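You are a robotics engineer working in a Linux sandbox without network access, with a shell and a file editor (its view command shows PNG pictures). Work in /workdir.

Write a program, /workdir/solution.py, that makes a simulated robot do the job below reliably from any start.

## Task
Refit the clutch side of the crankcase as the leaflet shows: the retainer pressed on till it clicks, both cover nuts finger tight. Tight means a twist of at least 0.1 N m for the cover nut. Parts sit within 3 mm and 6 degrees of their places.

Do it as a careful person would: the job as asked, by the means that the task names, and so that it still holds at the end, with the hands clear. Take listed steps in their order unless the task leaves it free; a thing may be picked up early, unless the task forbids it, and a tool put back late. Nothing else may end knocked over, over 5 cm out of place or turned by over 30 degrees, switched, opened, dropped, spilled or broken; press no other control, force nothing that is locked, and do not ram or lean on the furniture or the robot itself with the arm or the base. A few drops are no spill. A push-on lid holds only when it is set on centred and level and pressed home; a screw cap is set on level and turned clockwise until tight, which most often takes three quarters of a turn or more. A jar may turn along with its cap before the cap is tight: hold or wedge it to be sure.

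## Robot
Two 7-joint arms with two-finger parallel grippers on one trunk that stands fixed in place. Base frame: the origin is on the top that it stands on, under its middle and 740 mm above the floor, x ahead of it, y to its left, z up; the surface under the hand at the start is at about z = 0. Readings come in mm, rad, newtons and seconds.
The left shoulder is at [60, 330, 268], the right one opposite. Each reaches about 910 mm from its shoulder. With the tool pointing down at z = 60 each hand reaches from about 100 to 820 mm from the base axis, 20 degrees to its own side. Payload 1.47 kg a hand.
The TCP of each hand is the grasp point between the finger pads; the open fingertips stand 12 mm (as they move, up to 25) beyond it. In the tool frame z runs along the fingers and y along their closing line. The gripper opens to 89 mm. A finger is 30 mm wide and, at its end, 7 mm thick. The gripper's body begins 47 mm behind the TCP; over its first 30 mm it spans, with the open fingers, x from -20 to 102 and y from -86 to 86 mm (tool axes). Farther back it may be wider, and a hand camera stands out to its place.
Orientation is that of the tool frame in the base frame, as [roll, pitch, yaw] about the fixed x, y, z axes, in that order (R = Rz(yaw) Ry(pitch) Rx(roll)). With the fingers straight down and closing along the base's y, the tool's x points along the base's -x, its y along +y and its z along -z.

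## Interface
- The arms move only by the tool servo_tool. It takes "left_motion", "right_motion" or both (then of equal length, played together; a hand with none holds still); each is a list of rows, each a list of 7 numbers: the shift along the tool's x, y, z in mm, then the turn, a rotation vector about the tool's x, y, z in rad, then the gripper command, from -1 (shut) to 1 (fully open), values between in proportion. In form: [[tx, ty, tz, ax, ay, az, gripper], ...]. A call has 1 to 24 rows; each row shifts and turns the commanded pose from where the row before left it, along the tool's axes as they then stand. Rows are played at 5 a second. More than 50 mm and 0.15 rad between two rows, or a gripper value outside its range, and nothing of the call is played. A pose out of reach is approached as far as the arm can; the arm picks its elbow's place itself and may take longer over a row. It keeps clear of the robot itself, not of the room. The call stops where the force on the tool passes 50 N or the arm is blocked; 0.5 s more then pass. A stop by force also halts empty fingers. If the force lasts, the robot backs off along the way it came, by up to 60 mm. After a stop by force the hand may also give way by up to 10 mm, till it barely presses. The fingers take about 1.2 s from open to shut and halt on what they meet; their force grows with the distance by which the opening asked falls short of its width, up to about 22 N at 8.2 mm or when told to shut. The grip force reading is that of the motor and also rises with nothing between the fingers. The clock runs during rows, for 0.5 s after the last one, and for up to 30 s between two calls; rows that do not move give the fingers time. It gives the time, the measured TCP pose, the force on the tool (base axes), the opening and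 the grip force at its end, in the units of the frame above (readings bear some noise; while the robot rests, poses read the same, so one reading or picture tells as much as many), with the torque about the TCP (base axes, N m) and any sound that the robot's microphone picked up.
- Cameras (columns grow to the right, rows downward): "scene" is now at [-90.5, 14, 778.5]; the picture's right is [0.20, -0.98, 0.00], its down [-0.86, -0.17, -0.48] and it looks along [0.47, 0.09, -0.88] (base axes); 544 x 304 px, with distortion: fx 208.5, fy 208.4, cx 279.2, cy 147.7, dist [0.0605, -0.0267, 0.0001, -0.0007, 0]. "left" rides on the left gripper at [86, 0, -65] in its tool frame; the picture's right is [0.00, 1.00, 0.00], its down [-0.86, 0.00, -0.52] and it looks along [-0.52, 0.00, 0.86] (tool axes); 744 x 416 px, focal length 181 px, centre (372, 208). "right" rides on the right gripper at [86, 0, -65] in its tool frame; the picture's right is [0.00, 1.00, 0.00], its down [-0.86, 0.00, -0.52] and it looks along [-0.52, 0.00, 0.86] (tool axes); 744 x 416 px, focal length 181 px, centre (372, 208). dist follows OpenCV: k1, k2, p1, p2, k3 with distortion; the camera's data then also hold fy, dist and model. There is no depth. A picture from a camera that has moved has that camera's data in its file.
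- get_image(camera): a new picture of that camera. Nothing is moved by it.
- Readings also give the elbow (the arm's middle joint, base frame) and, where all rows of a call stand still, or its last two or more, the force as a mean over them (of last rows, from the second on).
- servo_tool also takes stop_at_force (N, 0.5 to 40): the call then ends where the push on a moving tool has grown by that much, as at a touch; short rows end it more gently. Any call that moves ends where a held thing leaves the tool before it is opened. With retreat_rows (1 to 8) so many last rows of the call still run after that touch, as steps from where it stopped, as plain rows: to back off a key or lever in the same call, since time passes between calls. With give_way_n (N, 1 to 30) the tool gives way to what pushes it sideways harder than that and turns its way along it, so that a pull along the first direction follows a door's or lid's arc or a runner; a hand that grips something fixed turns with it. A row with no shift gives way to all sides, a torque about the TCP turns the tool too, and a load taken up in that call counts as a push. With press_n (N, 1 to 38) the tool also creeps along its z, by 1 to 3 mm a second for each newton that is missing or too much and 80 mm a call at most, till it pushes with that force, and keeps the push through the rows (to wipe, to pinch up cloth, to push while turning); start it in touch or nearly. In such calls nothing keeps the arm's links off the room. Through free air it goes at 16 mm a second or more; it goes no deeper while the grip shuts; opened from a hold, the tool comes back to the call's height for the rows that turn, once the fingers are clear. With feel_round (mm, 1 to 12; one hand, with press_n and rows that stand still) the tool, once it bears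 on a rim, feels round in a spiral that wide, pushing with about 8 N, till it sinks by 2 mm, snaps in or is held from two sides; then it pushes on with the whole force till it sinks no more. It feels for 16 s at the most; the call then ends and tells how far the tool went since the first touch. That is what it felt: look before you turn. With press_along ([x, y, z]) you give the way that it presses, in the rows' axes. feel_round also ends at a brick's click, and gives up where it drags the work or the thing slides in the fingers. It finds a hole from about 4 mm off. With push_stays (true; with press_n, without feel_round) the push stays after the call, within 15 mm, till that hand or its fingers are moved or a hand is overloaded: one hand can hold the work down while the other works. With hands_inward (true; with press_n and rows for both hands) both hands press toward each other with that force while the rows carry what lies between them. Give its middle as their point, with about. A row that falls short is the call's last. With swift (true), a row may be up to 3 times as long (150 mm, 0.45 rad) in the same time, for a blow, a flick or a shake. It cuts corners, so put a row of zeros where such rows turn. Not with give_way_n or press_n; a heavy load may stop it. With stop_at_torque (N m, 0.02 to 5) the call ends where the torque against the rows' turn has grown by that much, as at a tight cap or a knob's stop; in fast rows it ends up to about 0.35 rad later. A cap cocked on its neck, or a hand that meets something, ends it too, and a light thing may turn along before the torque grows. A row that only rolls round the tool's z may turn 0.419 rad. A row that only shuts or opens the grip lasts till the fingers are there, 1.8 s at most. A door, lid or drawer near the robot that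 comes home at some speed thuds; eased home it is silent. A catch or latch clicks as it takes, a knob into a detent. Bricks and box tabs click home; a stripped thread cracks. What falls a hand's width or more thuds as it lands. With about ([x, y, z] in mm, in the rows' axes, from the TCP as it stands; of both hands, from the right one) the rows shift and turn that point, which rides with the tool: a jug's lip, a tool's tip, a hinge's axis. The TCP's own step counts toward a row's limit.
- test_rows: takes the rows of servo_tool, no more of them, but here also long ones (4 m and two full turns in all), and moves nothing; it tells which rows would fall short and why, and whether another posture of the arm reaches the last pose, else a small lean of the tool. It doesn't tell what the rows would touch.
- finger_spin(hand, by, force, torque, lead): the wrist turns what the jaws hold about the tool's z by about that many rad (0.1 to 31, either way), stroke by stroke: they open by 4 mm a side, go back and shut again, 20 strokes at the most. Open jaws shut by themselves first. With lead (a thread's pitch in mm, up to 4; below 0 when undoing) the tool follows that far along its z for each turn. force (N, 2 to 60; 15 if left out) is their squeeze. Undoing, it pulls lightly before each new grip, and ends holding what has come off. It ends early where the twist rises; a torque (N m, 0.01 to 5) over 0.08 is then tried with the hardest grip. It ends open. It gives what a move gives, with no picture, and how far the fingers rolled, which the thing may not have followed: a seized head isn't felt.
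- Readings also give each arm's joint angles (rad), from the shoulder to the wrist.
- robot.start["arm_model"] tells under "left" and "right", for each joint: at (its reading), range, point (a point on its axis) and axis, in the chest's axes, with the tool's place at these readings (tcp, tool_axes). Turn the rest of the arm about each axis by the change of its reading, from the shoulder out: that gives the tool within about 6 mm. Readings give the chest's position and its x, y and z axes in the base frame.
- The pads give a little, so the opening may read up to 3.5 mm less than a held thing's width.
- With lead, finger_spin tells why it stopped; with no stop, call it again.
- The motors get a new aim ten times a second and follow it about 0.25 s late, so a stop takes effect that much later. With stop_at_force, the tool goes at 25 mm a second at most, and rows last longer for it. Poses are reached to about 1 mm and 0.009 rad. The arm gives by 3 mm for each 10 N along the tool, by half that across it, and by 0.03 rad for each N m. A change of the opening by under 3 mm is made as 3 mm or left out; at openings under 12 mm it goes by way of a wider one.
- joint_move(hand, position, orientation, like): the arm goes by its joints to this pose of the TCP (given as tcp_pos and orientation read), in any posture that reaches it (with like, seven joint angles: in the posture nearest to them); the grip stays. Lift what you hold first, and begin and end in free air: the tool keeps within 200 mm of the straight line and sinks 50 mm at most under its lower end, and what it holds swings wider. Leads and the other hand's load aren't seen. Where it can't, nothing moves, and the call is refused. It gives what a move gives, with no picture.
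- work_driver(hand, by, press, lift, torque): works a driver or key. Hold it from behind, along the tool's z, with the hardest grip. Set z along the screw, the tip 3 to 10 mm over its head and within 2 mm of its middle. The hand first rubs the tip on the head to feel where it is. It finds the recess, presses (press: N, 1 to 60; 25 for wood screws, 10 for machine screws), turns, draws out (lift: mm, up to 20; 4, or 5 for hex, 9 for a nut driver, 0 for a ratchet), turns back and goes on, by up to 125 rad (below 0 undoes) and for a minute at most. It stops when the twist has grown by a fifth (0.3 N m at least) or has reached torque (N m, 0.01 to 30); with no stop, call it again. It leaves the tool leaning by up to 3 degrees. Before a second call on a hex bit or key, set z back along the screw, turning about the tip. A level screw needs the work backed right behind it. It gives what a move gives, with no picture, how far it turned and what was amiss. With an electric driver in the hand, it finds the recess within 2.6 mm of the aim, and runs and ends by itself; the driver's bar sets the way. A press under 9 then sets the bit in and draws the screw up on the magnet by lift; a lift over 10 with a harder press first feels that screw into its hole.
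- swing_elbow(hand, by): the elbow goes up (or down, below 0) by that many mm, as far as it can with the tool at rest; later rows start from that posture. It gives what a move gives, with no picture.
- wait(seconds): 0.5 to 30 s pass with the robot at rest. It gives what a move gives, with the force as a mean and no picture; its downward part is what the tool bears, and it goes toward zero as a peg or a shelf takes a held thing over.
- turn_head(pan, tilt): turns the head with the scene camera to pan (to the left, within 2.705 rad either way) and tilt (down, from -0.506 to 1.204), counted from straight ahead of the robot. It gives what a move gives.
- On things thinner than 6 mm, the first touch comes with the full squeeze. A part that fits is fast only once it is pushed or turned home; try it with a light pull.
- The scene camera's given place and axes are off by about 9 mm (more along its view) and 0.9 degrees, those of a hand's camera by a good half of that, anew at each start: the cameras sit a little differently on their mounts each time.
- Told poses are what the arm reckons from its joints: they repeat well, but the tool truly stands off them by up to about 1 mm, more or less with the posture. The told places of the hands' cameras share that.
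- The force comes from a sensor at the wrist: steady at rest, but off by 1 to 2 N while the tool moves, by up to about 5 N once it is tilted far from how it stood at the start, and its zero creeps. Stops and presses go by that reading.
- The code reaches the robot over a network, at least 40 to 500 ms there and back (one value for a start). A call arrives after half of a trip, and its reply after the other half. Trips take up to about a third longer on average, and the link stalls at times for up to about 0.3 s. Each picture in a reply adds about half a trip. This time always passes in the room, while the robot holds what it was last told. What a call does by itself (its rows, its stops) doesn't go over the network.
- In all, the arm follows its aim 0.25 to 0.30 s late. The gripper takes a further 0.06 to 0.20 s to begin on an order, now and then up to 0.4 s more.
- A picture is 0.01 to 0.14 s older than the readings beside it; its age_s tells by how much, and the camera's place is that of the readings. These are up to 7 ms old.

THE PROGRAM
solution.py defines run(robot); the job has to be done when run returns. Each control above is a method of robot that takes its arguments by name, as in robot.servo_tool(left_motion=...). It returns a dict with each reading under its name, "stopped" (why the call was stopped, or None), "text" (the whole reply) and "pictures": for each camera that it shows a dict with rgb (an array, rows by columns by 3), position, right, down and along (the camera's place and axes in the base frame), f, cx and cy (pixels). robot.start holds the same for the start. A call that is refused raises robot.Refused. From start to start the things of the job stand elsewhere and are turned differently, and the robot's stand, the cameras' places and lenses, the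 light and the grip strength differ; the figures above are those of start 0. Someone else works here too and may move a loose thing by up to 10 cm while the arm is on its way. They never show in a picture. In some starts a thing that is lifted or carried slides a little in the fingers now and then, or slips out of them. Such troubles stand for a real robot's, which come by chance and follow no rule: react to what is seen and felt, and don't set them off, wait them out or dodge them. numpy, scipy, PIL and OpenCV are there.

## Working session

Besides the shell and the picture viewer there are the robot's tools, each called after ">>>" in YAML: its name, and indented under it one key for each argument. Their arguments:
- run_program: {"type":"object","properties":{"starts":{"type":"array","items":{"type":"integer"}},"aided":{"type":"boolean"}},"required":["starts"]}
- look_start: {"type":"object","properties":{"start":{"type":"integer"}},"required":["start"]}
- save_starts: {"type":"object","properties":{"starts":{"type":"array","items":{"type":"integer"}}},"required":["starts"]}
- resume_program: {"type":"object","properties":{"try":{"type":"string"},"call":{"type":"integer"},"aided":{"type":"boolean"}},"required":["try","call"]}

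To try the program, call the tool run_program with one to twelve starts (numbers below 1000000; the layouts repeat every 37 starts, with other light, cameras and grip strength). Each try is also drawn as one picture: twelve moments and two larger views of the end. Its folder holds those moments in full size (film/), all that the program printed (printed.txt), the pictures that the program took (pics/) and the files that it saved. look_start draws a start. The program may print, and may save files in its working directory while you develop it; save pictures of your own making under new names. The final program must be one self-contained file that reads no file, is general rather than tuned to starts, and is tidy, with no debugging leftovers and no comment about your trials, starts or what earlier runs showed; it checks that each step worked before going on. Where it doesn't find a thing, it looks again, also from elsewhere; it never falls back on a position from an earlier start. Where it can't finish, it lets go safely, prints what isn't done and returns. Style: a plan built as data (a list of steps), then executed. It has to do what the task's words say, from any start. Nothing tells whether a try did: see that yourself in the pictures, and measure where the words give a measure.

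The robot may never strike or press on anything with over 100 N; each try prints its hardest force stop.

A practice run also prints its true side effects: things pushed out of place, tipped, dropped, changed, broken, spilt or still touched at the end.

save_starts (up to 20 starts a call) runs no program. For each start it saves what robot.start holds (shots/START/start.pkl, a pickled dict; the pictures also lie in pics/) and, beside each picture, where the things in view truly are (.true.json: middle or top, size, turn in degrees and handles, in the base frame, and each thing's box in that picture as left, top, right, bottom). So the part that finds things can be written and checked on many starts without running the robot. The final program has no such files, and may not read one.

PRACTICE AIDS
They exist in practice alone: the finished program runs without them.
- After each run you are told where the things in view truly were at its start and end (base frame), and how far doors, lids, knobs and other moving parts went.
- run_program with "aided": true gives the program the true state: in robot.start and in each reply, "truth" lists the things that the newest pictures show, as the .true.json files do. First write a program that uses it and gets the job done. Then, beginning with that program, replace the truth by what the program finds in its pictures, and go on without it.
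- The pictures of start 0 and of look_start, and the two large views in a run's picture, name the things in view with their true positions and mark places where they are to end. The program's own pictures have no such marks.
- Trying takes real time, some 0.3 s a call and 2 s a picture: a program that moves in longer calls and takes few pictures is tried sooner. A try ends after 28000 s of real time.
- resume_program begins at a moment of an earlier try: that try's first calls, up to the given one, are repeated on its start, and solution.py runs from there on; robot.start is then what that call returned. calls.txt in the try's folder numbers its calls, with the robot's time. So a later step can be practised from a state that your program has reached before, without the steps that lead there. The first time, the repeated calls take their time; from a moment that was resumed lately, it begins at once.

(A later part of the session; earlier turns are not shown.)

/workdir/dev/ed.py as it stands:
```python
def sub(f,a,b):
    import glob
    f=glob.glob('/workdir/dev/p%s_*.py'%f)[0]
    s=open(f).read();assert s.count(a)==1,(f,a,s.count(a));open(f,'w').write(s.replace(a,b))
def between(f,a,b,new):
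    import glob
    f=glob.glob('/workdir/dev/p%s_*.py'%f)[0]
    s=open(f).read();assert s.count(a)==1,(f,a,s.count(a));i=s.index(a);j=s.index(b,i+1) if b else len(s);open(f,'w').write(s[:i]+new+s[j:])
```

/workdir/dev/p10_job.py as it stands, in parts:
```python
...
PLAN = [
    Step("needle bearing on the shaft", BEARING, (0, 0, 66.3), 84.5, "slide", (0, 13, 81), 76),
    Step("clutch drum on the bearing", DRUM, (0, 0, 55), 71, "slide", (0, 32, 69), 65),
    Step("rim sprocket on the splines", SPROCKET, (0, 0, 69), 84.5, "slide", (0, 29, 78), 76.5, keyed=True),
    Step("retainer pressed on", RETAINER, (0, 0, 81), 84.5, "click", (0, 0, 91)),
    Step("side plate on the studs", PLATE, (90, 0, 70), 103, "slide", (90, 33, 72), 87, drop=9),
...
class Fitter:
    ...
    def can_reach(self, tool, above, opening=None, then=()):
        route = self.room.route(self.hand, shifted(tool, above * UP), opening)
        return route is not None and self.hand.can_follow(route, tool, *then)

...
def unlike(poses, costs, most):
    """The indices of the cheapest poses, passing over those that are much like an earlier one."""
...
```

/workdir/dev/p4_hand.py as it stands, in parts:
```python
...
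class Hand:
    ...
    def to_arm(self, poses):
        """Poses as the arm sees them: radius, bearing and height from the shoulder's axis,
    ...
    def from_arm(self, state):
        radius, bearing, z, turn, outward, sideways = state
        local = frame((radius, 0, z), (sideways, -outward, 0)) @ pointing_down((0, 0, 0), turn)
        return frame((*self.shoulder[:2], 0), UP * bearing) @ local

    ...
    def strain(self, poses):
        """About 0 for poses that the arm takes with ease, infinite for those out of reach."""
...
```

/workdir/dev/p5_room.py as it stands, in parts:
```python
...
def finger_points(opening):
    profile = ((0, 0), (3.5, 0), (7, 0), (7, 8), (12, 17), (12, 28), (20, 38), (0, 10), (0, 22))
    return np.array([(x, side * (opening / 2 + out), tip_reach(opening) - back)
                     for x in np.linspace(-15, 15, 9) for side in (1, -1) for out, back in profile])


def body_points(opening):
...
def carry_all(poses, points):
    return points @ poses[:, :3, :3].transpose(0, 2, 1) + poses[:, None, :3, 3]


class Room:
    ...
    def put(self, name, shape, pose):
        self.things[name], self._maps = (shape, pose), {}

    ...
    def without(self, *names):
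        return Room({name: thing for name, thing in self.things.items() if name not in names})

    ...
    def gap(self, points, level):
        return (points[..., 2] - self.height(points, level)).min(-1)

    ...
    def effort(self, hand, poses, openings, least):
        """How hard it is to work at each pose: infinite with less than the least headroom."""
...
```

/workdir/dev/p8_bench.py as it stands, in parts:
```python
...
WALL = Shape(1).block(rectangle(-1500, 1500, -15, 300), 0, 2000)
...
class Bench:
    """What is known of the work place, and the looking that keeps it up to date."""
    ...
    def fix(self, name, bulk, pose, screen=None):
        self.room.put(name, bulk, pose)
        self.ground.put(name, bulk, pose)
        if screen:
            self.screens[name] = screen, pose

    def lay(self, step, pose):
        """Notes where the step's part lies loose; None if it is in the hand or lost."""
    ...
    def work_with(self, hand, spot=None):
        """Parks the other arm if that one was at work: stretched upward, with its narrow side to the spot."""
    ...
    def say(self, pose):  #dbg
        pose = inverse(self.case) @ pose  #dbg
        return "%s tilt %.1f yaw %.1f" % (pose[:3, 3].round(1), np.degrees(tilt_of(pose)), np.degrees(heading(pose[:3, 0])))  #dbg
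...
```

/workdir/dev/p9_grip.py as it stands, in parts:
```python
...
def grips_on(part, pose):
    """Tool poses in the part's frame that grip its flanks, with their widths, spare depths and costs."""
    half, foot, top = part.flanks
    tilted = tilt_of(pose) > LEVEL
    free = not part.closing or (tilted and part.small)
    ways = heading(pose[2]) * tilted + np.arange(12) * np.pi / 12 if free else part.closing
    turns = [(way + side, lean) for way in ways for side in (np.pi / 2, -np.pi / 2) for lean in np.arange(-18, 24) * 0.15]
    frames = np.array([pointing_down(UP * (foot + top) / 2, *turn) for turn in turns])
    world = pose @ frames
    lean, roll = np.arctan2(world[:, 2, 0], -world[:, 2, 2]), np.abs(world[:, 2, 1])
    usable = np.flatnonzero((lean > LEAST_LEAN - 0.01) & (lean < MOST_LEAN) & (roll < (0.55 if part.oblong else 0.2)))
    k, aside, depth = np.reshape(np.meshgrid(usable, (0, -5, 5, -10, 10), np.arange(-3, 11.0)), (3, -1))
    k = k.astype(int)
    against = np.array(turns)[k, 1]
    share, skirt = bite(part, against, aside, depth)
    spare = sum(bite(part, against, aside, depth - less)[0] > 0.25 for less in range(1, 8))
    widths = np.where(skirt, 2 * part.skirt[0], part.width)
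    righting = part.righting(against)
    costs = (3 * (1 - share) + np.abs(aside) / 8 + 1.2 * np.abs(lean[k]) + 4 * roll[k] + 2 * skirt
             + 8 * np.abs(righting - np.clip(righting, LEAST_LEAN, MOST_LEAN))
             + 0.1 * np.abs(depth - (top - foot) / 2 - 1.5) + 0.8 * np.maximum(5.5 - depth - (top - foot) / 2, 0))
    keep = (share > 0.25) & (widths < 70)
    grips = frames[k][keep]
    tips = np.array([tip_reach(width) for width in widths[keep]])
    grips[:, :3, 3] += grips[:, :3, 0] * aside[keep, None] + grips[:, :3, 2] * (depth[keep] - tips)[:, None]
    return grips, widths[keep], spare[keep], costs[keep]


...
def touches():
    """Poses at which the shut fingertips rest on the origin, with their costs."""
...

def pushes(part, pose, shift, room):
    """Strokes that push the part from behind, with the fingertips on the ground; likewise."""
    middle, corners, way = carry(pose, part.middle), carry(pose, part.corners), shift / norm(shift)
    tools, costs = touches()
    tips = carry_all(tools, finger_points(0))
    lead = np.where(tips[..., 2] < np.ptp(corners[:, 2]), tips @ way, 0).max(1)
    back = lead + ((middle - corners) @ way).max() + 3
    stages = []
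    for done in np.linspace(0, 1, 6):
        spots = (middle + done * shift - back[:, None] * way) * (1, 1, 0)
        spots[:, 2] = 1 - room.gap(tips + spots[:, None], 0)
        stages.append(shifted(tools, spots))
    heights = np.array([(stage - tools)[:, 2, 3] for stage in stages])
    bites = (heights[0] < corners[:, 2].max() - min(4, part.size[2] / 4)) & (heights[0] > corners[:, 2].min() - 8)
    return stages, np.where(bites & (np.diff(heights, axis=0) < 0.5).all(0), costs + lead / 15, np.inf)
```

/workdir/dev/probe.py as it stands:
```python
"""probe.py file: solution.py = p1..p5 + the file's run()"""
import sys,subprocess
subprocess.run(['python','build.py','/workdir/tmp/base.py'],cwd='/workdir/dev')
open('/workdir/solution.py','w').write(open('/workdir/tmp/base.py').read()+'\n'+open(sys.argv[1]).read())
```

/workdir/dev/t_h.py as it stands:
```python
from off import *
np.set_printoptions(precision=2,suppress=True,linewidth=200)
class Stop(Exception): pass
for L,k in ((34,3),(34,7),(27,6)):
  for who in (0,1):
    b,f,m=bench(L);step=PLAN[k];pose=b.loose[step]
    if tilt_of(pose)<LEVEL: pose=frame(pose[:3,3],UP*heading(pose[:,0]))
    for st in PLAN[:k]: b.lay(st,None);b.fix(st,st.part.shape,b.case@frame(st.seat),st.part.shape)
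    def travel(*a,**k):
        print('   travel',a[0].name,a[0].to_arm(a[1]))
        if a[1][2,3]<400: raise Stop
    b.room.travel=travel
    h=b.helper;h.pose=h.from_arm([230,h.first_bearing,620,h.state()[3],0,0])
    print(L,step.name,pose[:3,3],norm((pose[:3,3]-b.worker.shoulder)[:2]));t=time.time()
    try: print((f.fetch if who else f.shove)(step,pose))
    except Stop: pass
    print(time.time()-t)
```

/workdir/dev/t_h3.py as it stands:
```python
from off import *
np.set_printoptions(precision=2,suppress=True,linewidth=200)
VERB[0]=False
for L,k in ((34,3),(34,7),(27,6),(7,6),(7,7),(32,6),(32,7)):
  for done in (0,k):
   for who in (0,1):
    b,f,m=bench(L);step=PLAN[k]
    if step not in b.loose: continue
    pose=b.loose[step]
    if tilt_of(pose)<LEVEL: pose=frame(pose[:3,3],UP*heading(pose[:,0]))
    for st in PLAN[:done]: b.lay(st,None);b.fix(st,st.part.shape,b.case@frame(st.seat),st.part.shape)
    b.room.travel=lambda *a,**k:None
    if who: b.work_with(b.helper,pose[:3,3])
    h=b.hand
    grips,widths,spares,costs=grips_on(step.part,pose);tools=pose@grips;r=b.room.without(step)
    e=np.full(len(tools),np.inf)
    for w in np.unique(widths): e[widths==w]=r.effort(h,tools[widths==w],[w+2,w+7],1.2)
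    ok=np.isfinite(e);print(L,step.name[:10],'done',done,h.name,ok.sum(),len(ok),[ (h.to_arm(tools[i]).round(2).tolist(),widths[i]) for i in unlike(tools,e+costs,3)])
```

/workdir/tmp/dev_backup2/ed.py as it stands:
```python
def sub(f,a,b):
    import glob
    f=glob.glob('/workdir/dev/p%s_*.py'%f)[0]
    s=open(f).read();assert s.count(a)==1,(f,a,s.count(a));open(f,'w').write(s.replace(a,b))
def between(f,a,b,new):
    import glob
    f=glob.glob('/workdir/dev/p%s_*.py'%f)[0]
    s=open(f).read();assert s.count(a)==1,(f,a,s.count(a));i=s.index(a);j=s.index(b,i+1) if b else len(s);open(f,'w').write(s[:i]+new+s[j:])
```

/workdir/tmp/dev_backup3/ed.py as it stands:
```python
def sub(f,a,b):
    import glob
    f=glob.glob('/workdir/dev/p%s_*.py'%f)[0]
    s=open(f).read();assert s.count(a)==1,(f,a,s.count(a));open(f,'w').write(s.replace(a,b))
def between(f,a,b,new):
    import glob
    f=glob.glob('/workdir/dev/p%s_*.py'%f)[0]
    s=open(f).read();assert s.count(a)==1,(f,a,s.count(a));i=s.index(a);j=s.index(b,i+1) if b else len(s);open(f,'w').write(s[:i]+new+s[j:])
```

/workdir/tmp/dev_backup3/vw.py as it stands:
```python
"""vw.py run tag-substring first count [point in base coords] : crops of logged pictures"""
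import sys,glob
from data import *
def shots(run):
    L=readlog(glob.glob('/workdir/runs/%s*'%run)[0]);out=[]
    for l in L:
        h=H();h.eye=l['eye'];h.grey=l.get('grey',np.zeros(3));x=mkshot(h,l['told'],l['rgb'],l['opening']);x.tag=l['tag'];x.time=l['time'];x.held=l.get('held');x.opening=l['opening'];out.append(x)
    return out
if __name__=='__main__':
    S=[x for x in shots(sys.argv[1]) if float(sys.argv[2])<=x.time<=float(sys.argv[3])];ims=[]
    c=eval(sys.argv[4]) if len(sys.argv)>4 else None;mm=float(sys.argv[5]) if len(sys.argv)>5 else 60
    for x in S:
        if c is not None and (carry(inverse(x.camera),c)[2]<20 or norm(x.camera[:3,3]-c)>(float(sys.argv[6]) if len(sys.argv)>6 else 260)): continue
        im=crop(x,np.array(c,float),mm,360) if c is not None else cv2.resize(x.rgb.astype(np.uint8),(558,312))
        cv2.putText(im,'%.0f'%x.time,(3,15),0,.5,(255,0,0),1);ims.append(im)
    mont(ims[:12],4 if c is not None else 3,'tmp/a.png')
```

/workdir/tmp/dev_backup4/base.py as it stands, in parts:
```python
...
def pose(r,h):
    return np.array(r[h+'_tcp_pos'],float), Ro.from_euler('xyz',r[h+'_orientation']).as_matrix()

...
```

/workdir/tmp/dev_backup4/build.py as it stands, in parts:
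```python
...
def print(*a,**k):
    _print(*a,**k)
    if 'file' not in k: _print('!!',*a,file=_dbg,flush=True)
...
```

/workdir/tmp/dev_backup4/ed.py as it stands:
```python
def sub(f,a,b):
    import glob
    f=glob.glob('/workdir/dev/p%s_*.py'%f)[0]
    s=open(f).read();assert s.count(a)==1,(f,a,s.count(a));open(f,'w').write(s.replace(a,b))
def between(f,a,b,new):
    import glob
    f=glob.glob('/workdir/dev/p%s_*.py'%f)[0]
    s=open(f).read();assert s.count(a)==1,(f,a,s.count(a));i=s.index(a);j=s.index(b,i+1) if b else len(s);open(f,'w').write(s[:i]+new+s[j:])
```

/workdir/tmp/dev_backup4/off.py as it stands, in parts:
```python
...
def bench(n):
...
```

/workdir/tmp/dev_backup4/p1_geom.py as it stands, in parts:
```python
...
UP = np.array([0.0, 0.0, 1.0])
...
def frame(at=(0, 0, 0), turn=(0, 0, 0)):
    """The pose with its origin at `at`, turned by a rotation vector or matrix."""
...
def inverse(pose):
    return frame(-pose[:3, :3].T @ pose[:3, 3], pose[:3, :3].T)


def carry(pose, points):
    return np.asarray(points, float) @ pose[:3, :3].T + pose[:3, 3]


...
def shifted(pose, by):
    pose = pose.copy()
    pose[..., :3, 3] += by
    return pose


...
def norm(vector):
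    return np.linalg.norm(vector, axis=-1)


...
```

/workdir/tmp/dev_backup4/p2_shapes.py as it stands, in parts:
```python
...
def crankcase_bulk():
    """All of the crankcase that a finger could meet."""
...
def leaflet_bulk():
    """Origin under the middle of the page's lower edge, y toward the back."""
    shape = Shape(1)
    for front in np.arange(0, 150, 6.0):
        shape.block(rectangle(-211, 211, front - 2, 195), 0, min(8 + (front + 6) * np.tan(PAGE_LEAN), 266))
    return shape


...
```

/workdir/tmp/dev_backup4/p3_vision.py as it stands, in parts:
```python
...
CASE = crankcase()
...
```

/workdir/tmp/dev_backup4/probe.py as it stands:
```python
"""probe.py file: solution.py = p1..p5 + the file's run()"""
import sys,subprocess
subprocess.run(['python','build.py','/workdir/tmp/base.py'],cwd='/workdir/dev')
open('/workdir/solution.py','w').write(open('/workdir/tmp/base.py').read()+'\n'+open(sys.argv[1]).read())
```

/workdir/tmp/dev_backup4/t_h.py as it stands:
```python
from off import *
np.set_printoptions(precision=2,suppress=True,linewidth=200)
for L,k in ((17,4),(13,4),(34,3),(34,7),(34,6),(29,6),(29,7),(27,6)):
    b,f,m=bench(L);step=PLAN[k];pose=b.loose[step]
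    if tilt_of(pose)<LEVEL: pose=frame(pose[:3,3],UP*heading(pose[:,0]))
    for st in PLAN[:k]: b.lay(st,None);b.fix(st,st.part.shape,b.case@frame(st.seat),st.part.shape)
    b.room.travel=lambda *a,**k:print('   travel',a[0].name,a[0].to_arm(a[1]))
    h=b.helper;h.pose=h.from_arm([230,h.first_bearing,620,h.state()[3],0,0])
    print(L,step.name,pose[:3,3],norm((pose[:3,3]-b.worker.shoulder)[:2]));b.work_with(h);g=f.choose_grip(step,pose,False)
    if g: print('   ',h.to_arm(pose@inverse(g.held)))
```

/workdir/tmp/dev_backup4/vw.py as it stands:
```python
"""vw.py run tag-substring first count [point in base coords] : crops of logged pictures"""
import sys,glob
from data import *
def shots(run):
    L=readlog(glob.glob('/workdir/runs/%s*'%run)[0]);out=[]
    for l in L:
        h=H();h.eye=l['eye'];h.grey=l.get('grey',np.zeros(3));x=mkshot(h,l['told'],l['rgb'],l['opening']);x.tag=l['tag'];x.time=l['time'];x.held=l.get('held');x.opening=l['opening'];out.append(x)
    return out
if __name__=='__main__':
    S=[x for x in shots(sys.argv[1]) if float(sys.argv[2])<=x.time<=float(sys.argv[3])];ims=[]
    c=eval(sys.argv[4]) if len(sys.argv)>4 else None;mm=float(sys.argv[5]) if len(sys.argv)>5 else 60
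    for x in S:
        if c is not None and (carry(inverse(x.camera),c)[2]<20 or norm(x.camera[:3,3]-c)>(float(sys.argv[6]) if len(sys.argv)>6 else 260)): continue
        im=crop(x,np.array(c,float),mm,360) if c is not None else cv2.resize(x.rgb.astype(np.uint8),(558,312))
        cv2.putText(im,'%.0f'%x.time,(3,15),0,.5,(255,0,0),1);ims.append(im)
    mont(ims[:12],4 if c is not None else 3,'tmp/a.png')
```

```bash
cd /workdir/dev; export OMP_NUM_THREADS=1; python - <<'EOF'
from ed import *
between(9,'def pushes(part, pose, shift, room):',None,'''def pushes(part, pose, shift, room):
    """Strokes that push the part from behind, with the fingertips on the ground; likewise."""
    middle, corners = carry(pose, part.middle), carry(pose, part.corners)
    way, across = shift / norm(shift), np.cross(UP, shift) / norm(shift)
    tools, costs = (np.concatenate([each] * 3) for each in touches())
    tips, aside = carry_all(tools, finger_points(0)), np.repeat((0, -5, 5), len(tools) // 3)
    low = tips[..., 2] < min(np.ptp(corners[:, 2]), 8)
    lead = np.where(tips[..., 2] < np.ptp(corners[:, 2]), tips @ way, 0).max(1)
    starts = (middle - np.outer(lead + ((middle - corners) @ way).max() + 3, way)
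              + np.outer(aside - (tips @ across * low).sum(1) / low.sum(1), across)) * (1, 1, 0)
    spots = starts + np.linspace(0, 1, 6)[:, None, None] * shift
    heights = spots[..., 2] = np.array([1 - room.gap(tips + spot[:, None], 0) for spot in spots])
    bites = (heights[0] < corners[:, 2].max() - min(4, part.size[2] / 4)) & (heights[0] > corners[:, 2].min() - 8)
    smooth = (np.diff(heights, axis=0) < 0.5).all(0)
    return [shifted(tools, spot) for spot in spots], np.where(bites & smooth, costs + lead / 15 + np.abs(aside) / 5, np.inf)
''')
EOF
sed -i 's/for L,k in ((34,3),(34,7),(27,6)):/for L,k in ((34,3),):/' t_h.py; python t_h.py | cut -c1-150
```

```text
34 retainer pressed on [182.59 289.59   6.85] 129.20063644681673
  shove? pushes [110.74 -46.22   0.  ] 0
  shove? pushes [ 73.83 -30.81   0.  ] 0
  shove? pushes [80.   -0.21  0.  ] 0
  shove? pushes [120.    -0.32   0.  ] 0
  shove? pushes [-120.      0.32    0.  ] 0
  shove? pushes [ 84.63 -85.08   0.  ] 0
  shove? pushes [ 41.53 -17.33   0.  ] 0
  shove? pushes [ 31.73 -31.9    0.  ] 0
  shove? pushes [ 56.42 -56.72   0.  ] 0
  shove? pushes [45.   -0.12  0.  ] 0
  shove? pushes [25.   -0.07  0.  ] 0
  shove? pushes [23.07 -9.63  0.  ] 0
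  shove? pushes [ 17.63 -17.72   0.  ] 0
  shove? pushes [-80.     0.21   0.  ] 0
  shove? pushes [-25.     0.07   0.  ] 40
  shove? pushes [-45.     0.12   0.  ] 7
  shove? pushes [-23.12  -9.51   0.  ] 0
  shove? drags [110.74 -46.22   0.  ] 1
  grip? cost 10.78 lean -0.45 tool [ 127. -120.   31.] tilt 154.2 yaw 21.1 held [12.44 -0.   28.44] open 30.0 later inf
  shove drags [ 21.9 -83.5  40.1] tilt 157.1 yaw -70.2 [110.74 -46.22   0.  ]
   travel left [120.28  -0.4   70.13  -2.39  -0.27   0.29]
7.471946477890015
34 retainer pressed on [182.59 289.59   6.85] 129.20063644681673
   travel left [230.    -0.32 620.     0.     0.     0.  ]
  shove? pushes [110.74 -46.22   0.  ] 0
  shove? pushes [ 73.83 -30.81   0.  ] 0
  shove? pushes [80.   -0.21  0.  ] 8
  shove? pushes [120.    -0.32   0.  ] 4
  shove? pushes [-120.      0.32    0.  ] 1
  grip? cost 10.68 lean 0.15 tool [-101.5  -72.7   28.7] tilt 171.4 yaw -158.9 held [-0.84  0.   28.93] open 30.0 later inf
  shove pushes [ 50.3 -74.3  43. ] tilt 168.5 yaw 179.8 [-120.      0.32    0.  ]
   travel right [596.59   1.37  72.98   0.2    0.2    0.04]
5.322376251220703
```

```bash
cd /workdir/dev; export OMP_NUM_THREADS=1; cat > t_h4.py <<'EOF'
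from off import *
np.set_printoptions(precision=2,suppress=True,linewidth=200)
for who in (1,0):
    b,f,m=bench(34);k=3;step=PLAN[k];pose=b.loose[step]
    for st in PLAN[:k]: b.lay(st,None);b.fix(st,st.part.shape,b.case@frame(st.seat),st.part.shape)
    b.room.travel=lambda *a,**k:None
    if who: b.work_with(b.helper,pose[:3,3])
    h=b.hand;room=b.room.without(step)
    print(b.say(pose),carry(inverse(b.case)@pose,step.part.corners).min(0),carry(inverse(b.case)@pose,step.part.corners).max(0))
    for sh in ((80,0,0),(-80,0,0)):
        shift=b.case[:3,:3]@sh
        stages,costs=pushes(step.part,pose,shift,room);ok=np.isfinite(costs);print(h.name,sh,ok.sum())
        for s in stages:
            st=np.isfinite(h.strain(s));
            print('   strain',(ok&st).sum(),'effort',np.isfinite(room.effort(h,s[ok],[0],0)).sum(),[ (n,np.isfinite(room.without(n).effort(h,s[ok],[0],0)).sum()) for n in ('case','left',PLAN[1])][:2], np.isfinite(room.without(PLAN[1],PLAN[2]).effort(h,s[ok],[0],0)).sum())
            ok[ok]=np.isfinite(room.effort(h,s[ok],[0],0))
        for i in np.flatnonzero(ok)[:8]: print('     ',h.to_arm(stages[0][i]),b.say(stages[0][i]))
EOF
python t_h4.py
```

```text
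[ 15.2 -71.4   6.8] tilt 36.1 yaw 96.1 [  2.76 -83.03  -0.48] [ 27.68 -61.35  18.95]
right (80, 0, 0) 910
   strain 443 effort 15 [('case', np.int64(25)), ('left', np.int64(261))] 15
   strain 15 effort 9 [('case', np.int64(12)), ('left', np.int64(9))] 9
   strain 9 effort 9 [('case', np.int64(9)), ('left', np.int64(9))] 9
   strain 9 effort 9 [('case', np.int64(9)), ('left', np.int64(9))] 9
   strain 9 effort 8 [('case', np.int64(9)), ('left', np.int64(8))] 8
   strain 8 effort 8 [('case', np.int64(8)), ('left', np.int64(8))] 8
      [665.45   1.39  42.98   0.18  -0.2   -0.04] [-19.9 -74.2  43. ] tilt 168.5 yaw 179.8
      [661.84   1.4   39.74  -0.     0.    -0.  ] [-17.1 -79.2  39.7] tilt 180.0 yaw 169.8
      [661.84   1.4   39.74  -0.     0.    -0.  ] [-17.1 -79.2  39.7] tilt 180.0 yaw 169.8
      [661.84   1.4   39.74  -0.     0.    -0.  ] [-17.1 -79.2  39.7] tilt 180.0 yaw 169.8
      [659.93   1.4   40.    -0.     0.2   -0.  ] [-15.3 -80.   40. ] tilt 168.5 yaw 169.8
      [660.02   1.4   39.74   0.17   0.    -0.  ] [-15.3 -79.2  39.7] tilt 180.0 yaw 179.8
      [660.02   1.4   39.74   0.17   0.    -0.  ] [-15.3 -79.2  39.7] tilt 180.0 yaw 179.8
      [660.02   1.4   39.74   0.17   0.    -0.  ] [-15.3 -79.2  39.7] tilt 180.0 yaw 179.8
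right (-80, 0, 0) 939
   strain 495 effort 58 [('case', np.int64(96)), ('left', np.int64(200))] 58
   strain 56 effort 29 [('case', np.int64(33)), ('left', np.int64(48))] 29
   strain 29 effort 14 [('case', np.int64(14)), ('left', np.int64(28))] 14
   strain 14 effort 11 [('case', np.int64(11)), ('left', np.int64(14))] 11
   strain 11 effort 8 [('case', np.int64(8)), ('left', np.int64(11))] 8
   strain 7 effort 4 [('case', np.int64(4)), ('left', np.int64(7))] 4
      [601.09   1.37  39.74   0.2    0.    -0.  ] [ 45.7 -74.2  39.7] tilt 180.0 yaw 179.8
      [601.09   1.37  39.74   0.2    0.    -0.  ] [ 45.7 -74.2  39.7] tilt 180.0 yaw 179.8
      [601.09   1.37  39.74   0.2    0.    -0.  ] [ 45.7 -74.2  39.7] tilt 180.0 yaw 179.8
      [596.58   1.37  42.98   0.2    0.2    0.04] [ 50.3 -74.3  43. ] tilt 168.5 yaw 179.8
[ 15.2 -71.4   6.8] tilt 36.1 yaw 96.1 [  2.76 -83.03  -0.48] [ 27.68 -61.35  18.95]
left (80, 0, 0) 910
   strain 336 effort 1 [('case', np.int64(15)), ('left', np.int64(237))] 1
   strain 1 effort 0 [('case', np.int64(0)), ('left', np.int64(0))] 0
   strain 0 effort 0 [('case', np.int64(0)), ('left', np.int64(0))] 0
   strain 0 effort 0 [('case', np.int64(0)), ('left', np.int64(0))] 0
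   strain 0 effort 0 [('case', np.int64(0)), ('left', np.int64(0))] 0
   strain 0 effort 0 [('case', np.int64(0)), ('left', np.int64(0))] 0
left (-80, 0, 0) 939
   strain 392 effort 95 [('case', np.int64(133)), ('left', np.int64(249))] 95
   strain 88 effort 56 [('case', np.int64(61)), ('left', np.int64(82))] 56
   strain 52 effort 29 [('case', np.int64(33)), ('left', np.int64(48))] 29
   strain 28 effort 6 [('case', np.int64(11)), ('left', np.int64(21))] 6
   strain 6 effort 0 [('case', np.int64(0)), ('left', np.int64(6))] 0
   strain 0 effort 0 [('case', np.int64(0)), ('left', np.int64(0))] 0
```

```bash
cd /workdir/dev; export OMP_NUM_THREADS=1; python - <<'EOF'
from ed import *
sub(9,'(roll < (0.55 if part.oblong else 0.2))','(roll < 0.6)')
EOF
sed -i 's/for L,k in ((34,3),(34,7),(27,6),(7,6),(7,7),(32,6),(32,7)):/for L,k in ((34,3),):/; s/unlike(tools,e+costs,3)/unlike(tools,e+costs,8)/; s/print(L,step.name\[:10\].*/print(L,done,h.name,ok.sum(),len(ok));[print("    ",h.to_arm(tools[i]),widths[i],b.say(tools[i]),(e+costs)[i].round(1),grips[i][:3,3]) for i in unlike(tools,e+costs,8)]/' t_h3.py; python t_h3.py | cut -c1-250
```

```text
34 0 left 0 16950
34 0 right 0 16950
34 3 left 0 16950
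34 3 right 0 16950
```

```bash
cd /workdir/dev; export OMP_NUM_THREADS=1; cat > t_h5.py <<'EOF'
from off import *
np.set_printoptions(precision=2,suppress=True,linewidth=200)
for who in (0,1):
    b,f,m=bench(34);k=3;step=PLAN[k];pose=b.loose[step]
    pose=b.case@frame((15.9,-72.5,6.7),(0.52,0,0))
    print(carry(pose,step.part.middle))
    for st in PLAN[:k]: b.lay(st,None);b.fix(st,st.part.shape,b.case@frame(st.seat),st.part.shape)
    b.room.travel=lambda *a,**k:None
    if who: b.work_with(b.helper,pose[:3,3])
    h=b.hand;room=b.room.without(step)
    grips,widths,spares,costs=grips_on(step.part,pose);tools=pose@grips
    ok=np.isfinite(h.strain(tools));tools,widths,costs=tools[ok],widths[ok],costs[ok];print(h.name,len(tools))
    fg=np.zeros(len(tools));bg=fg.copy();bg0=fg.copy();bg2=fg.copy()
    for w in np.unique(widths):
        s=widths==w
        fg[s]=np.min([room.gap(carry_all(tools[s],finger_points(o)),0) for o in (w+2,w+7)],0)
        bg[s]=room.gap(carry_all(tools[s],body_points(w+7)),1)-2
        bg0[s]=room.gap(carry_all(tools[s],body_points(w+7)),None)
        bg2[s]=room.without('left').gap(carry_all(tools[s],body_points(w+7)),1)-2
    print('  fingers',(fg>1.2).sum(),'body',(bg>1.2).sum(),'body0',(bg0>0).sum(),'both',((fg>1.2)&(bg>1.2)).sum(),'both0',((fg>0)&(bg0>0)).sum(),'no col',((fg>1.2)&(bg2>1.2)).sum())
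    c=np.where((fg>0)&(bg0>0),costs,np.inf)
    for i in unlike(tools,c,8): print('    ',h.to_arm(tools[i]),widths[i],b.say(tools[i]),fg[i].round(1),bg[i].round(1),bg0[i].round(1))
EOF
python t_h5.py; cd ..; python dev/vw.py 032_start182 424 600 "(180,290,10)" 75 220
```

```text
[179.12 288.91  10.87]
left 8413
  fingers 32 body 33 body0 54 both 0 both0 0 no col 32
[179.12 288.91  10.87]
right 10175
  fingers 262 body 61 body0 178 both 2 both0 13 no col 225
     [627.39   1.4   34.12  -1.86   0.24  -0.08] 16.0 [ 16.5 -87.   34.1] tilt 165.6 yaw 63.2 3.9 -22.1 2.2
     [628.89   1.39  33.41  -1.39   0.01  -0.07] 25.0 [ 15.9 -81.8  33.4] tilt 176.0 yaw 90.0 0.8 -0.8 6.0
     [627.19   1.39  36.59  -1.61   0.13   0.09] 16.0 [ 17.3 -83.5  36.6] tilt 170.8 yaw 77.6 0.9 -33.2 0.1
```

View /workdir/tmp/a.png

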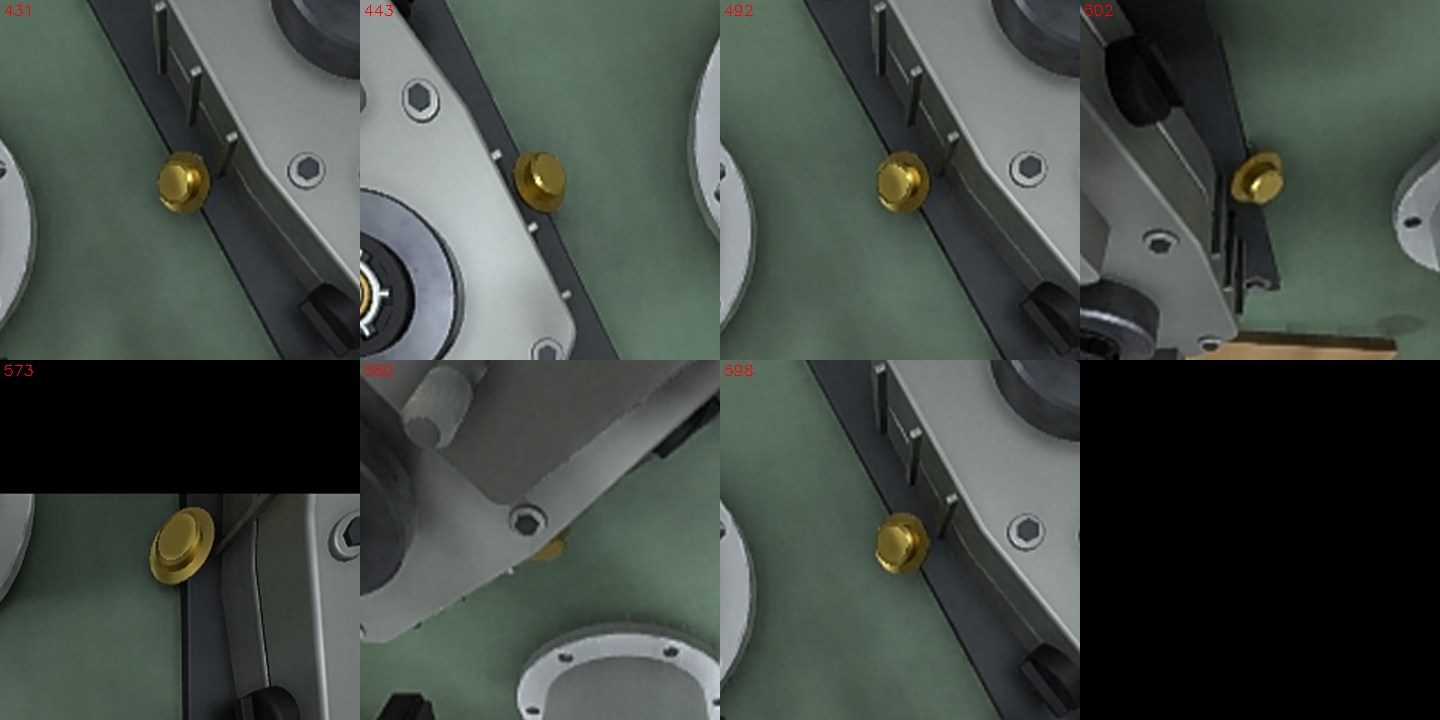

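```bash
cd /workdir; awk '{print}' runs/032_start182/calls.txt | cut -c1-90 | sed -n 1,3p; grep -n " 42[0-9]\.[0-9]" runs/032_start182/calls.txt | cut -c1-100 | head -5; cat tmp/pr1.py | head -30; sed -i 's/(roll < 0.6))/(roll < (0.55 if part.oblong else 0.2)))/' dev/p9_grip.py; grep -n "roll <" dev/p9_grip.py; cd dev; python - <<'EOF'
from off import *
b,f,m=bench(34);print(repr(b.case),b.worker.wall[:3,3],b.room.things['leaflet'][1])
EOF
```

```text
1 7.4 s servo_tool
2 10.9 s servo_tool
3 14.6 s servo_tool
216:216 420.1 s servo_tool
217:217 422.5 s servo_tool
218:218 424.2 s servo_tool
219:219 424.4 s test_rows
220:220 429.9 s servo_tool
def run(robot):
    robot.start.setdefault("arm_model", {"left": {"point": [0, [60, 330, 0]]}})
    h = Hand(robot, "left")
    b = -0.45
    h.unwind(h.from_arm([400, b, 460, 0, 0, 0]))
    def test(states):
        poses = [h.from_arm(s) for s in states]
        t = robot.test_rows(left_motion=h.rows(poses))["text"]
        return t
    for r in (160, 140, 124, 110, 100):
        for turn in (0, 1.24):
            t = test([[300, b, 300, turn, 0, 0], [260, b, 120, turn, 0, 0], [r, b, 100, turn, 0, 0], [r, b, 40, turn, 0, 0]])
            print(r, turn, t[:420].replace("\n", " | "))
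    for like5 in (2.9, 1.6):
        try:
            pose = h.from_arm([260, b, 330, 0, 0, 0])
            h.note(robot.joint_move(hand="left", position=pose[:3, 3].tolist(), like=[0.45, -0.5, 0, 2.0, like5, -1.3, 0],
                   orientation=Rotation.from_matrix(pose[:3, :3]).as_euler("xyz").tolist()))
            print("moved", h.joints, h.elbow, h.state(), h.reply["time"])
        except robot.Refused as e:
            print("refused", e)
58:    usable = np.flatnonzero((lean > LEAST_LEAN - 0.01) & (lean < MOST_LEAN) & (roll < (0.55 if part.oblong else 0.2)))
array([[  0.  ,   1.  ,   0.  , 253.96],
       [ -1.  ,   0.  ,   0.  , 305.01],
       [  0.  ,   0.  ,   1.  ,   0.  ],
       [  0.  ,   0.  ,   0.  ,   1.  ]]) [753.96 306.35   0.  ] [[  0.26   0.97   0.   483.64]
 [ -0.97   0.26   0.   355.47]
 [  0.     0.     1.     0.79]
 [  0.     0.     0.     1.  ]]
```

```bash
cd /workdir/dev; cat > ../tmp/pr2.py <<'EOF'
def setup(robot):
    robot.start.setdefault("arm_model", {"left": {"point": [0, [60, 330, 0]]}, "right": {"point": [0, [60, -330, 0]]}})
    b = Bench(robot); h = b.hand = b.worker = b.hands[0]; b.helper = b.hands[1]
    b.case = frame((253.5, 305.2, 0), UP * np.radians(-89.85))
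    h.wall = b.helper.wall = b.case @ frame((0, 500, 0)); b.room.put("wall", WALL, h.wall)
    b.fix("case", crankcase_bulk(), b.case, CASE)
    b.room.put("leaflet", leaflet_bulk(), frame((483.6, 355.5, 0), UP * -1.31))
    for st in PLAN[:3]: b.fix(st, st.part.shape, b.case @ frame(st.seat))
    b.work_with(h)
    return b, Fitter(robot, b)

def run(robot):
    b, f = setup(robot); h = b.hand
    b.room.travel(h, h.from_arm([250, -0.5, 200, 0, 0, 0]), 0)
    free = b.room.without("left")
    tools, costs = touches()
    for x in (-12, 0):
        t = shifted(tools, carry(b.case, (x, -77, 9)))
        e = free.effort(h, t, [0], 0); e2 = b.room.effort(h, t, [0], 0)
        print("x", x, np.isfinite(e).sum(), np.isfinite(e2).sum())
        full = f.room; f.room = free
        for k in unlike(t, e + 0 * costs, 110):
            end = shifted(t[k], b.case[:3, :3] @ (60, 0, 0))
            if f.can_reach(t[k], 30, 0, then=[end]):
                print("  ok", h.to_arm(t[k]), b.say(t[k]), e[k].round(1), e2[k].round(1))
        f.room = full
EOF
python probe.py ../tmp/pr2.py
```

```text
2064 lines
```

>>> resume_program:
  try: "032_start182"
  call: 218

```text
start 182: the program ran to its end; ended at 433 s after 56 calls; force stops 0; side effects: none; picture: runs/033_start182/film.png
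truly, at the start (base frame, mm): needle bearing middle [259.0, 421.0, 7.0], turned 144.0 degrees; clutch drum middle [308.0, 501.0, 19.0], turned 44.0 degrees; rim sprocket middle [389.0, 570.0, 4.0], turned -109.0 degrees; steel side plate middle [149.0, 40.0, 23.0], turned -82.0 degrees; sprocket cover middle [457.0, -63.0, 18.0], turned 111.0 degrees; push-on retainer middle [179.0, 290.0, 11.0], turned 106.0 degrees; cover nut middle [208.0, 157.0, 14.0], turned 23.0 degrees; clutch leaflet middle [576.0, 379.0, 133.0], turned -75.0 degrees; square parts board middle [218.0, 552.0, 8.0], turned -107.0 degrees; narrow parts board middle [155.0, -4.0, 11.0], turned -82.0 degrees
truly, at the end (base frame, mm): needle bearing middle [253.0, 305.0, 74.0], turned 82.0 degrees; clutch drum middle [253.0, 305.0, 68.0], turned 91.0 degrees; rim sprocket middle [253.0, 305.0, 73.0], turned -29.0 degrees; steel side plate middle [149.0, 40.0, 23.0], turned -82.0 degrees; sprocket cover middle [457.0, -63.0, 18.0], turned 111.0 degrees; push-on retainer middle [179.0, 290.0, 11.0], turned 106.0 degrees; cover nut middle [208.0, 157.0, 14.0], turned 23.0 degrees; cover nut middle [62.0, 226.0, 6.0], turned 160.0 degrees; narrow parts board middle [155.0, -4.0, 11.0], turned -82.0 degrees; clutch leaflet middle [576.0, 379.0, 133.0], turned -75.0 degrees; square parts board middle [218.0, 552.0, 8.0], turned -107.0 degrees
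x -12 123 0
x 0 111 0
```

```bash
cd /workdir; grep -c . runs/033_start182/debug.txt; cat runs/033_start182/debug.txt | sed 's/ \[[^]]*\] \(left\|right\) hand would fall short: row/ \1/; s/the arm would meet//; s/no clear posture.*//' | cut -c1-150 | awk 'NR<60'
```

```text
58
  raise elbow [ 0.11 -0.84  0.34  2.76  0.27  1.2  -0.25] 748.4230429650438
  raised [ 0.21 -0.82  0.26  2.77  0.2   1.18 -0.19] 741.2714928758642
!! x -12 123 0
  test_rows [121.27  -0.63  32.27   0.76   0.81   0.9 ] left 7, 8, 9, 10, 11, 12, 13, 14, 15, 16, 17, 18, 19, 20, 21, 22 (row 7: joint 2, 4 at its end
  test_rows [120.49  -0.59  31.95   0.24   1.17   0.29] left 5, 6, 7, 8, 9, 10, 11, 12, 13, 14, 15, 16, 17, 18 (row 5:  the robot's body; short by 15.
  test_rows [119.54  -0.59  32.23   0.14   1.23  -0.01] left 5, 6, 7, 8, 9, 10, 11, 12, 13, 14, 15, 16, 17, 18 (row 5: joint 4 at its end (1 is at the
  test_rows [124.31  -0.58  35.47  -0.05   1.    -0.18] left 5, 6, 7, 8, 9, 10, 11, 12, 13, 14, 15 (row 5:  the robot's body; short by 8.0 mm and 0.03
  test_rows [127.03  -0.67  32.23   1.12   0.36   1.18] left 11, 12, 13, 14, 15, 16, 17, 18, 19, 20, 21, 22, 23 (row 11: joint 2, 4 at its end (1 is a
  test_rows [120.12  -0.51  32.23  -0.26   1.22  -0.14] left 6, 7, 8, 9, 10, 11, 12, 13, 14, 15, 16, 17, 18, 19, 20 (row 6:  the robot's body; short b
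  test_rows [130.1   -0.64  35.47   1.28   0.17   1.  ] left 13, 14, 15, 16, 17, 18, 19, 20, 21, 22 (row 13:  the robot's body; short by 10.0 mm and 0
  test_rows [133.16  -0.69  32.23   1.29   0.51   1.12] left 9, 10, 11, 12, 13, 14, 15, 16, 17, 18, 19, 20, 21, 22, 23 (row 9: joint 2, 4 at its end (
  test_rows [124.98  -0.52  35.41  -0.4    0.84  -0.63] left 13, 14, 15, 16, 17, 18, 19 (row 13:  the robot's body; short by 14.0 mm and 0.087 rad; 
  test_rows [126.59  -0.51  34.99  -0.54   0.86  -0.51] left 10, 11, 12, 13, 14, 15, 16, 17, 18, 19, 20 (row 10: joint 2, 4 at its end (1 is at the sh
  test_rows [136.35  -0.69  31.95   1.56   0.01   1.2 ] left 17, 18, 19, 20, 21, 22, 23, 24 (row 17:  the robot's body; short by 7.0 mm and 0.07 rad; 
  test_rows [123.56  -0.47  32.23  -0.65   1.08  -0.59] left 15, 16, 17, 18, 19, 20, 21, 22 (row 15:  the robot's body; short by 9.0 mm and 0.07 rad; 
  test_rows [130.9   -0.52  37.53  -0.88   0.76  -0.43] left 10, 11, 12, 13, 14, 15, 16, 17, 18, 19, 20 (row 10: joint 2, 4 at its end (1 is at the sh
  test_rows [139.39  -0.62  37.53   2.02  -0.08   0.87] left 19, 20, 21, 22, 23, 24 (row 19:  the robot's body; short by 8.0 mm and 0.07 rad; another 
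  test_rows [133.9   -0.56  38.53   2.25   0.66  -0.26] left 12, 13, 14, 15, 16, 17, 18, 19, 20, 21, 22, 23, 24 (row 12: joint 2, 4 at its end (1 is a
  test_rows [125.79  -0.61  35.41   0.57   1.     0.33] left 5, 6, 7, 8, 9, 10, 11, 12, 13, 14, 15, 16, 17, 18 (row 5:  the robot's body; short by 6.0
  test_rows [124.49  -0.59  35.41   0.29   0.91   0.53] left 5, 6, 7, 8, 9, 10, 11, 12, 13, 14, 15, 16 (row 5: joint 2, 4 at its end (1 is at the shou
  test_rows [129.    -0.64  35.41   0.94   0.81   0.67] left 7, 8, 9, 10, 11, 12, 13, 14, 15, 16, 17, 18, 19, 20 (row 7: joint 2, 4 at its end (1 is a
  test_rows [134.51  -0.66  35.47   1.64  -0.2    0.99] left 19, 20, 21, 22, 23, 24 (row 19:  the robot's body; short by 4.0 mm and 0.052 rad; another
  test_rows [138.03  -0.66  35.41   1.66   0.16   1.04] left 18, 19, 20, 21, 22, 23, 24 (row 18:  the robot's body; short by 11.0 mm and 0.122 rad; an
  test_rows [123.5   -0.47  32.23  -0.86   0.66  -1.04] left 19, 20, 21, 22, 23, 24 (row 19:  the robot's body; short by 5.0 mm and 0.052 rad; 
  test_rows [128.82  -0.44  32.23  -1.03   0.78  -0.95] left 20, 21, 22, 23, 24 (row 20:  the robot's body; short by 6.0 mm and 0.052 rad; 
  test_rows [129.76  -0.54  37.62  -0.59   0.58  -0.58] left 13, 14, 15, 16, 17 (row 13:  the robot's body; short by 14.0 mm and 0.087 rad; 
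  test_rows [136.71  -0.59  38.53   2.21  -0.08   0.7 ] left 19, 20, 21, 22, 23, 24 (row 19: joint 4, 7 at its end (1 is at the shoulder); short by 10
  test_rows [133.96  -0.55  38.53  -1.07   0.6   -0.37] left 10, 11, 12, 13, 14, 15, 16, 17, 18, 19 (row 10: joint 2, 4 at its end (1 is at the should
  test_rows [136.09  -0.58  38.53  -1.11   0.04   0.71] left 15, 16, 17, 18, 19, 20 (row 15:  the robot's body; short by 12.0 mm and 0.105 rad; anothe
  test_rows [135.51  -0.58  38.53   1.85   0.17   0.69] left 14, 15, 16, 17, 18, 19, 20, 21, 22, 23, 24 (row 14: joint 2, 4 at its end (1 is at the sh
  test_rows [133.95  -0.56  38.53  -0.71   0.69  -0.13] left 7, 8, 9, 10, 11, 12, 13, 14, 15, 16, 17 (row 7:  the robot's body; short by 11.0 mm and 0
  test_rows [132.65  -0.56  38.34   2.4   -0.05   0.56] left 18, 19, 20, 21, 22, 23, 24 (row 18: joint 4, 7 at its end (1 is at the shoulder); short b
!! x 0 111 0
  test_rows [130.59  -0.71  31.95   0.71   0.91   0.78] left 6, 7, 8, 9, 10, 11, 12, 13, 14, 15, 16, 17, 18, 19 (row 6: joint 2, 4 at its end (1 is at
  test_rows [127.41  -0.68  32.27   0.2    1.2    0.15] left 4, 5, 6, 7, 8, 9, 10, 11, 12, 13, 14, 15, 16 (row 4:  the robot's body; short by 8.0 mm a
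  test_rows [132.15  -0.73  32.23   1.01   0.5    1.13] left 8, 9, 10, 11, 12, 13, 14, 15, 16, 17, 18, 19, 20, 21 (row 8: joint 2, 4 at its end (1 is 
  test_rows [130.81  -0.62  35.41  -0.13   0.98  -0.38] left 6, 7, 8, 9, 10, 11, 12, 13, 14, 15, 16, 17 (row 6:  the robot's body; short by 11.0 mm an
  test_rows [126.44  -0.59  32.23  -0.18   1.23  -0.03] left 5, 6, 7, 8, 9, 10, 11, 12, 13, 14, 15, 16, 17, 18, 19 (row 5:  the robot's body; short by
  test_rows [139.83  -0.76  32.27   1.14   0.58   1.06] left 8, 9, 10, 11, 12, 13, 14, 15, 16, 17, 18, 19, 20 (row 8: joint 2, 4 at its end (1 is at t
  test_rows [126.06  -0.61  32.27  -0.4    1.07  -0.56] left 9, 10, 11, 12, 13, 14, 15, 16, 17, 18, 19, 20, 21 (row 9: joint 2, 4 at its end (1 is at 
  test_rows [137.66  -0.71  35.47   1.35   0.1    1.01] left 15, 16, 17, 18, 19, 20, 21 (row 15:  the robot's body; short by 6.0 mm and 0.052 rad; ano
  test_rows [129.42  -0.55  32.23  -0.57   1.12  -0.5 ] left 9, 10, 11, 12, 13, 14, 15, 16, 17, 18, 19, 20, 21 (row 9: joint 2, 4 at its end (1 is at 
  test_rows [144.39  -0.76  32.23   1.53   0.23   1.21] left 17, 18, 19, 20, 21, 22, 23 (row 17:  the robot's body; short by 8.0 mm and 0.087 rad; ano
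  test_rows [136.25  -0.63  37.62  -0.33   0.71  -0.41] left 7, 8, 9, 10, 11, 12, 13, 14, 15 (row 7: joint 2, 4 at its end (1 is at the shoulder); sho
  test_rows [143.08  -0.65  38.53   2.1   -0.01   0.71] left 19, 20, 21, 22, 23, 24 (row 19: joint 4, 7 at its end (1 is at the shoulder); short by 11
  test_rows [137.3   -0.6   37.53  -0.8    0.79  -0.37] left 9, 10, 11, 12, 13, 14, 15, 16, 17, 18, 19 (row 9: joint 2, 4 at its end (1 is at the shou
  test_rows [140.65  -0.63  38.53   2.33   0.68  -0.21] left 11, 12, 13, 14, 15, 16, 17, 18, 19, 20, 21, 22, 23, 24 (row 11: joint 2, 4 at its end (1 
  test_rows [132.63  -0.68  35.41   0.55   0.73   0.75] left 5, 6, 7, 8, 9, 10, 11, 12, 13, 14, 15, 16, 17 (row 5: joint 2, 4 at its end (1 is at the 
  test_rows [133.06  -0.69  35.41   0.64   0.97   0.4 ] left 5, 6, 7, 8, 9, 10, 11, 12, 13, 14, 15, 16, 17 (row 5: joint 4 at its end (1 is at the sho
  test_rows [134.06  -0.58  34.99  -0.65   0.8   -0.6 ] left 14, 15, 16, 17, 18, 19, 20 (row 14:  the robot's body; short by 14.0 mm and 0.087 rad; 
  test_rows [142.15  -0.68  37.62   1.64  -0.21   0.79] left 19, 20, 21, 22 (row 19:  the robot's body; short by 10.0 mm and 0.122 rad; another postur
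  test_rows [148.04  -0.72  35.41   1.9   -0.08   1.05] left 20, 21, 22, 23, 24 (row 20:  the robot's body; short by 4.0 mm and 0.052 rad; another pos
  test_rows [143.08  -0.65  38.53  -1.04  -0.01   0.71] left 15, 16, 17, 18, 19 (row 15:  the robot's body; short by 4.0 mm and 0.035 rad; another pos
  test_rows [140.67  -0.63  38.53  -0.99   0.63  -0.32] left 10, 11, 12, 13, 14, 15, 16, 17, 18, 19 (row 10: joint 2, 4 at its end (1 is at the should
  test_rows [140.75  -0.64  38.53  -0.64   0.7   -0.08] left 6, 7, 8, 9, 10, 11, 12, 13, 14, 15, 16 (row 6:  the robot's body; short by 7.0 mm and 0.0
  test_rows [139.42  -0.63  38.34   2.47  -0.09   0.55] left 18, 19, 20, 21, 22, 23, 24 (row 18: joint 4, 7 at its end (1 is at the shoulder); short b
  test_rows [139.42  -0.63  38.34  -0.85   0.01   0.56] left 12, 13, 14, 15, 16 (row 12:  the robot's body; short by 14.0 mm and 0.105 rad; another po
  test_rows [139.45  -0.7   34.51  -2.27  -0.31   0.26] left 22, 23 (row 22:  the robot's body; short by 7.0 mm and 0.0 rad; another posture of the ar
```

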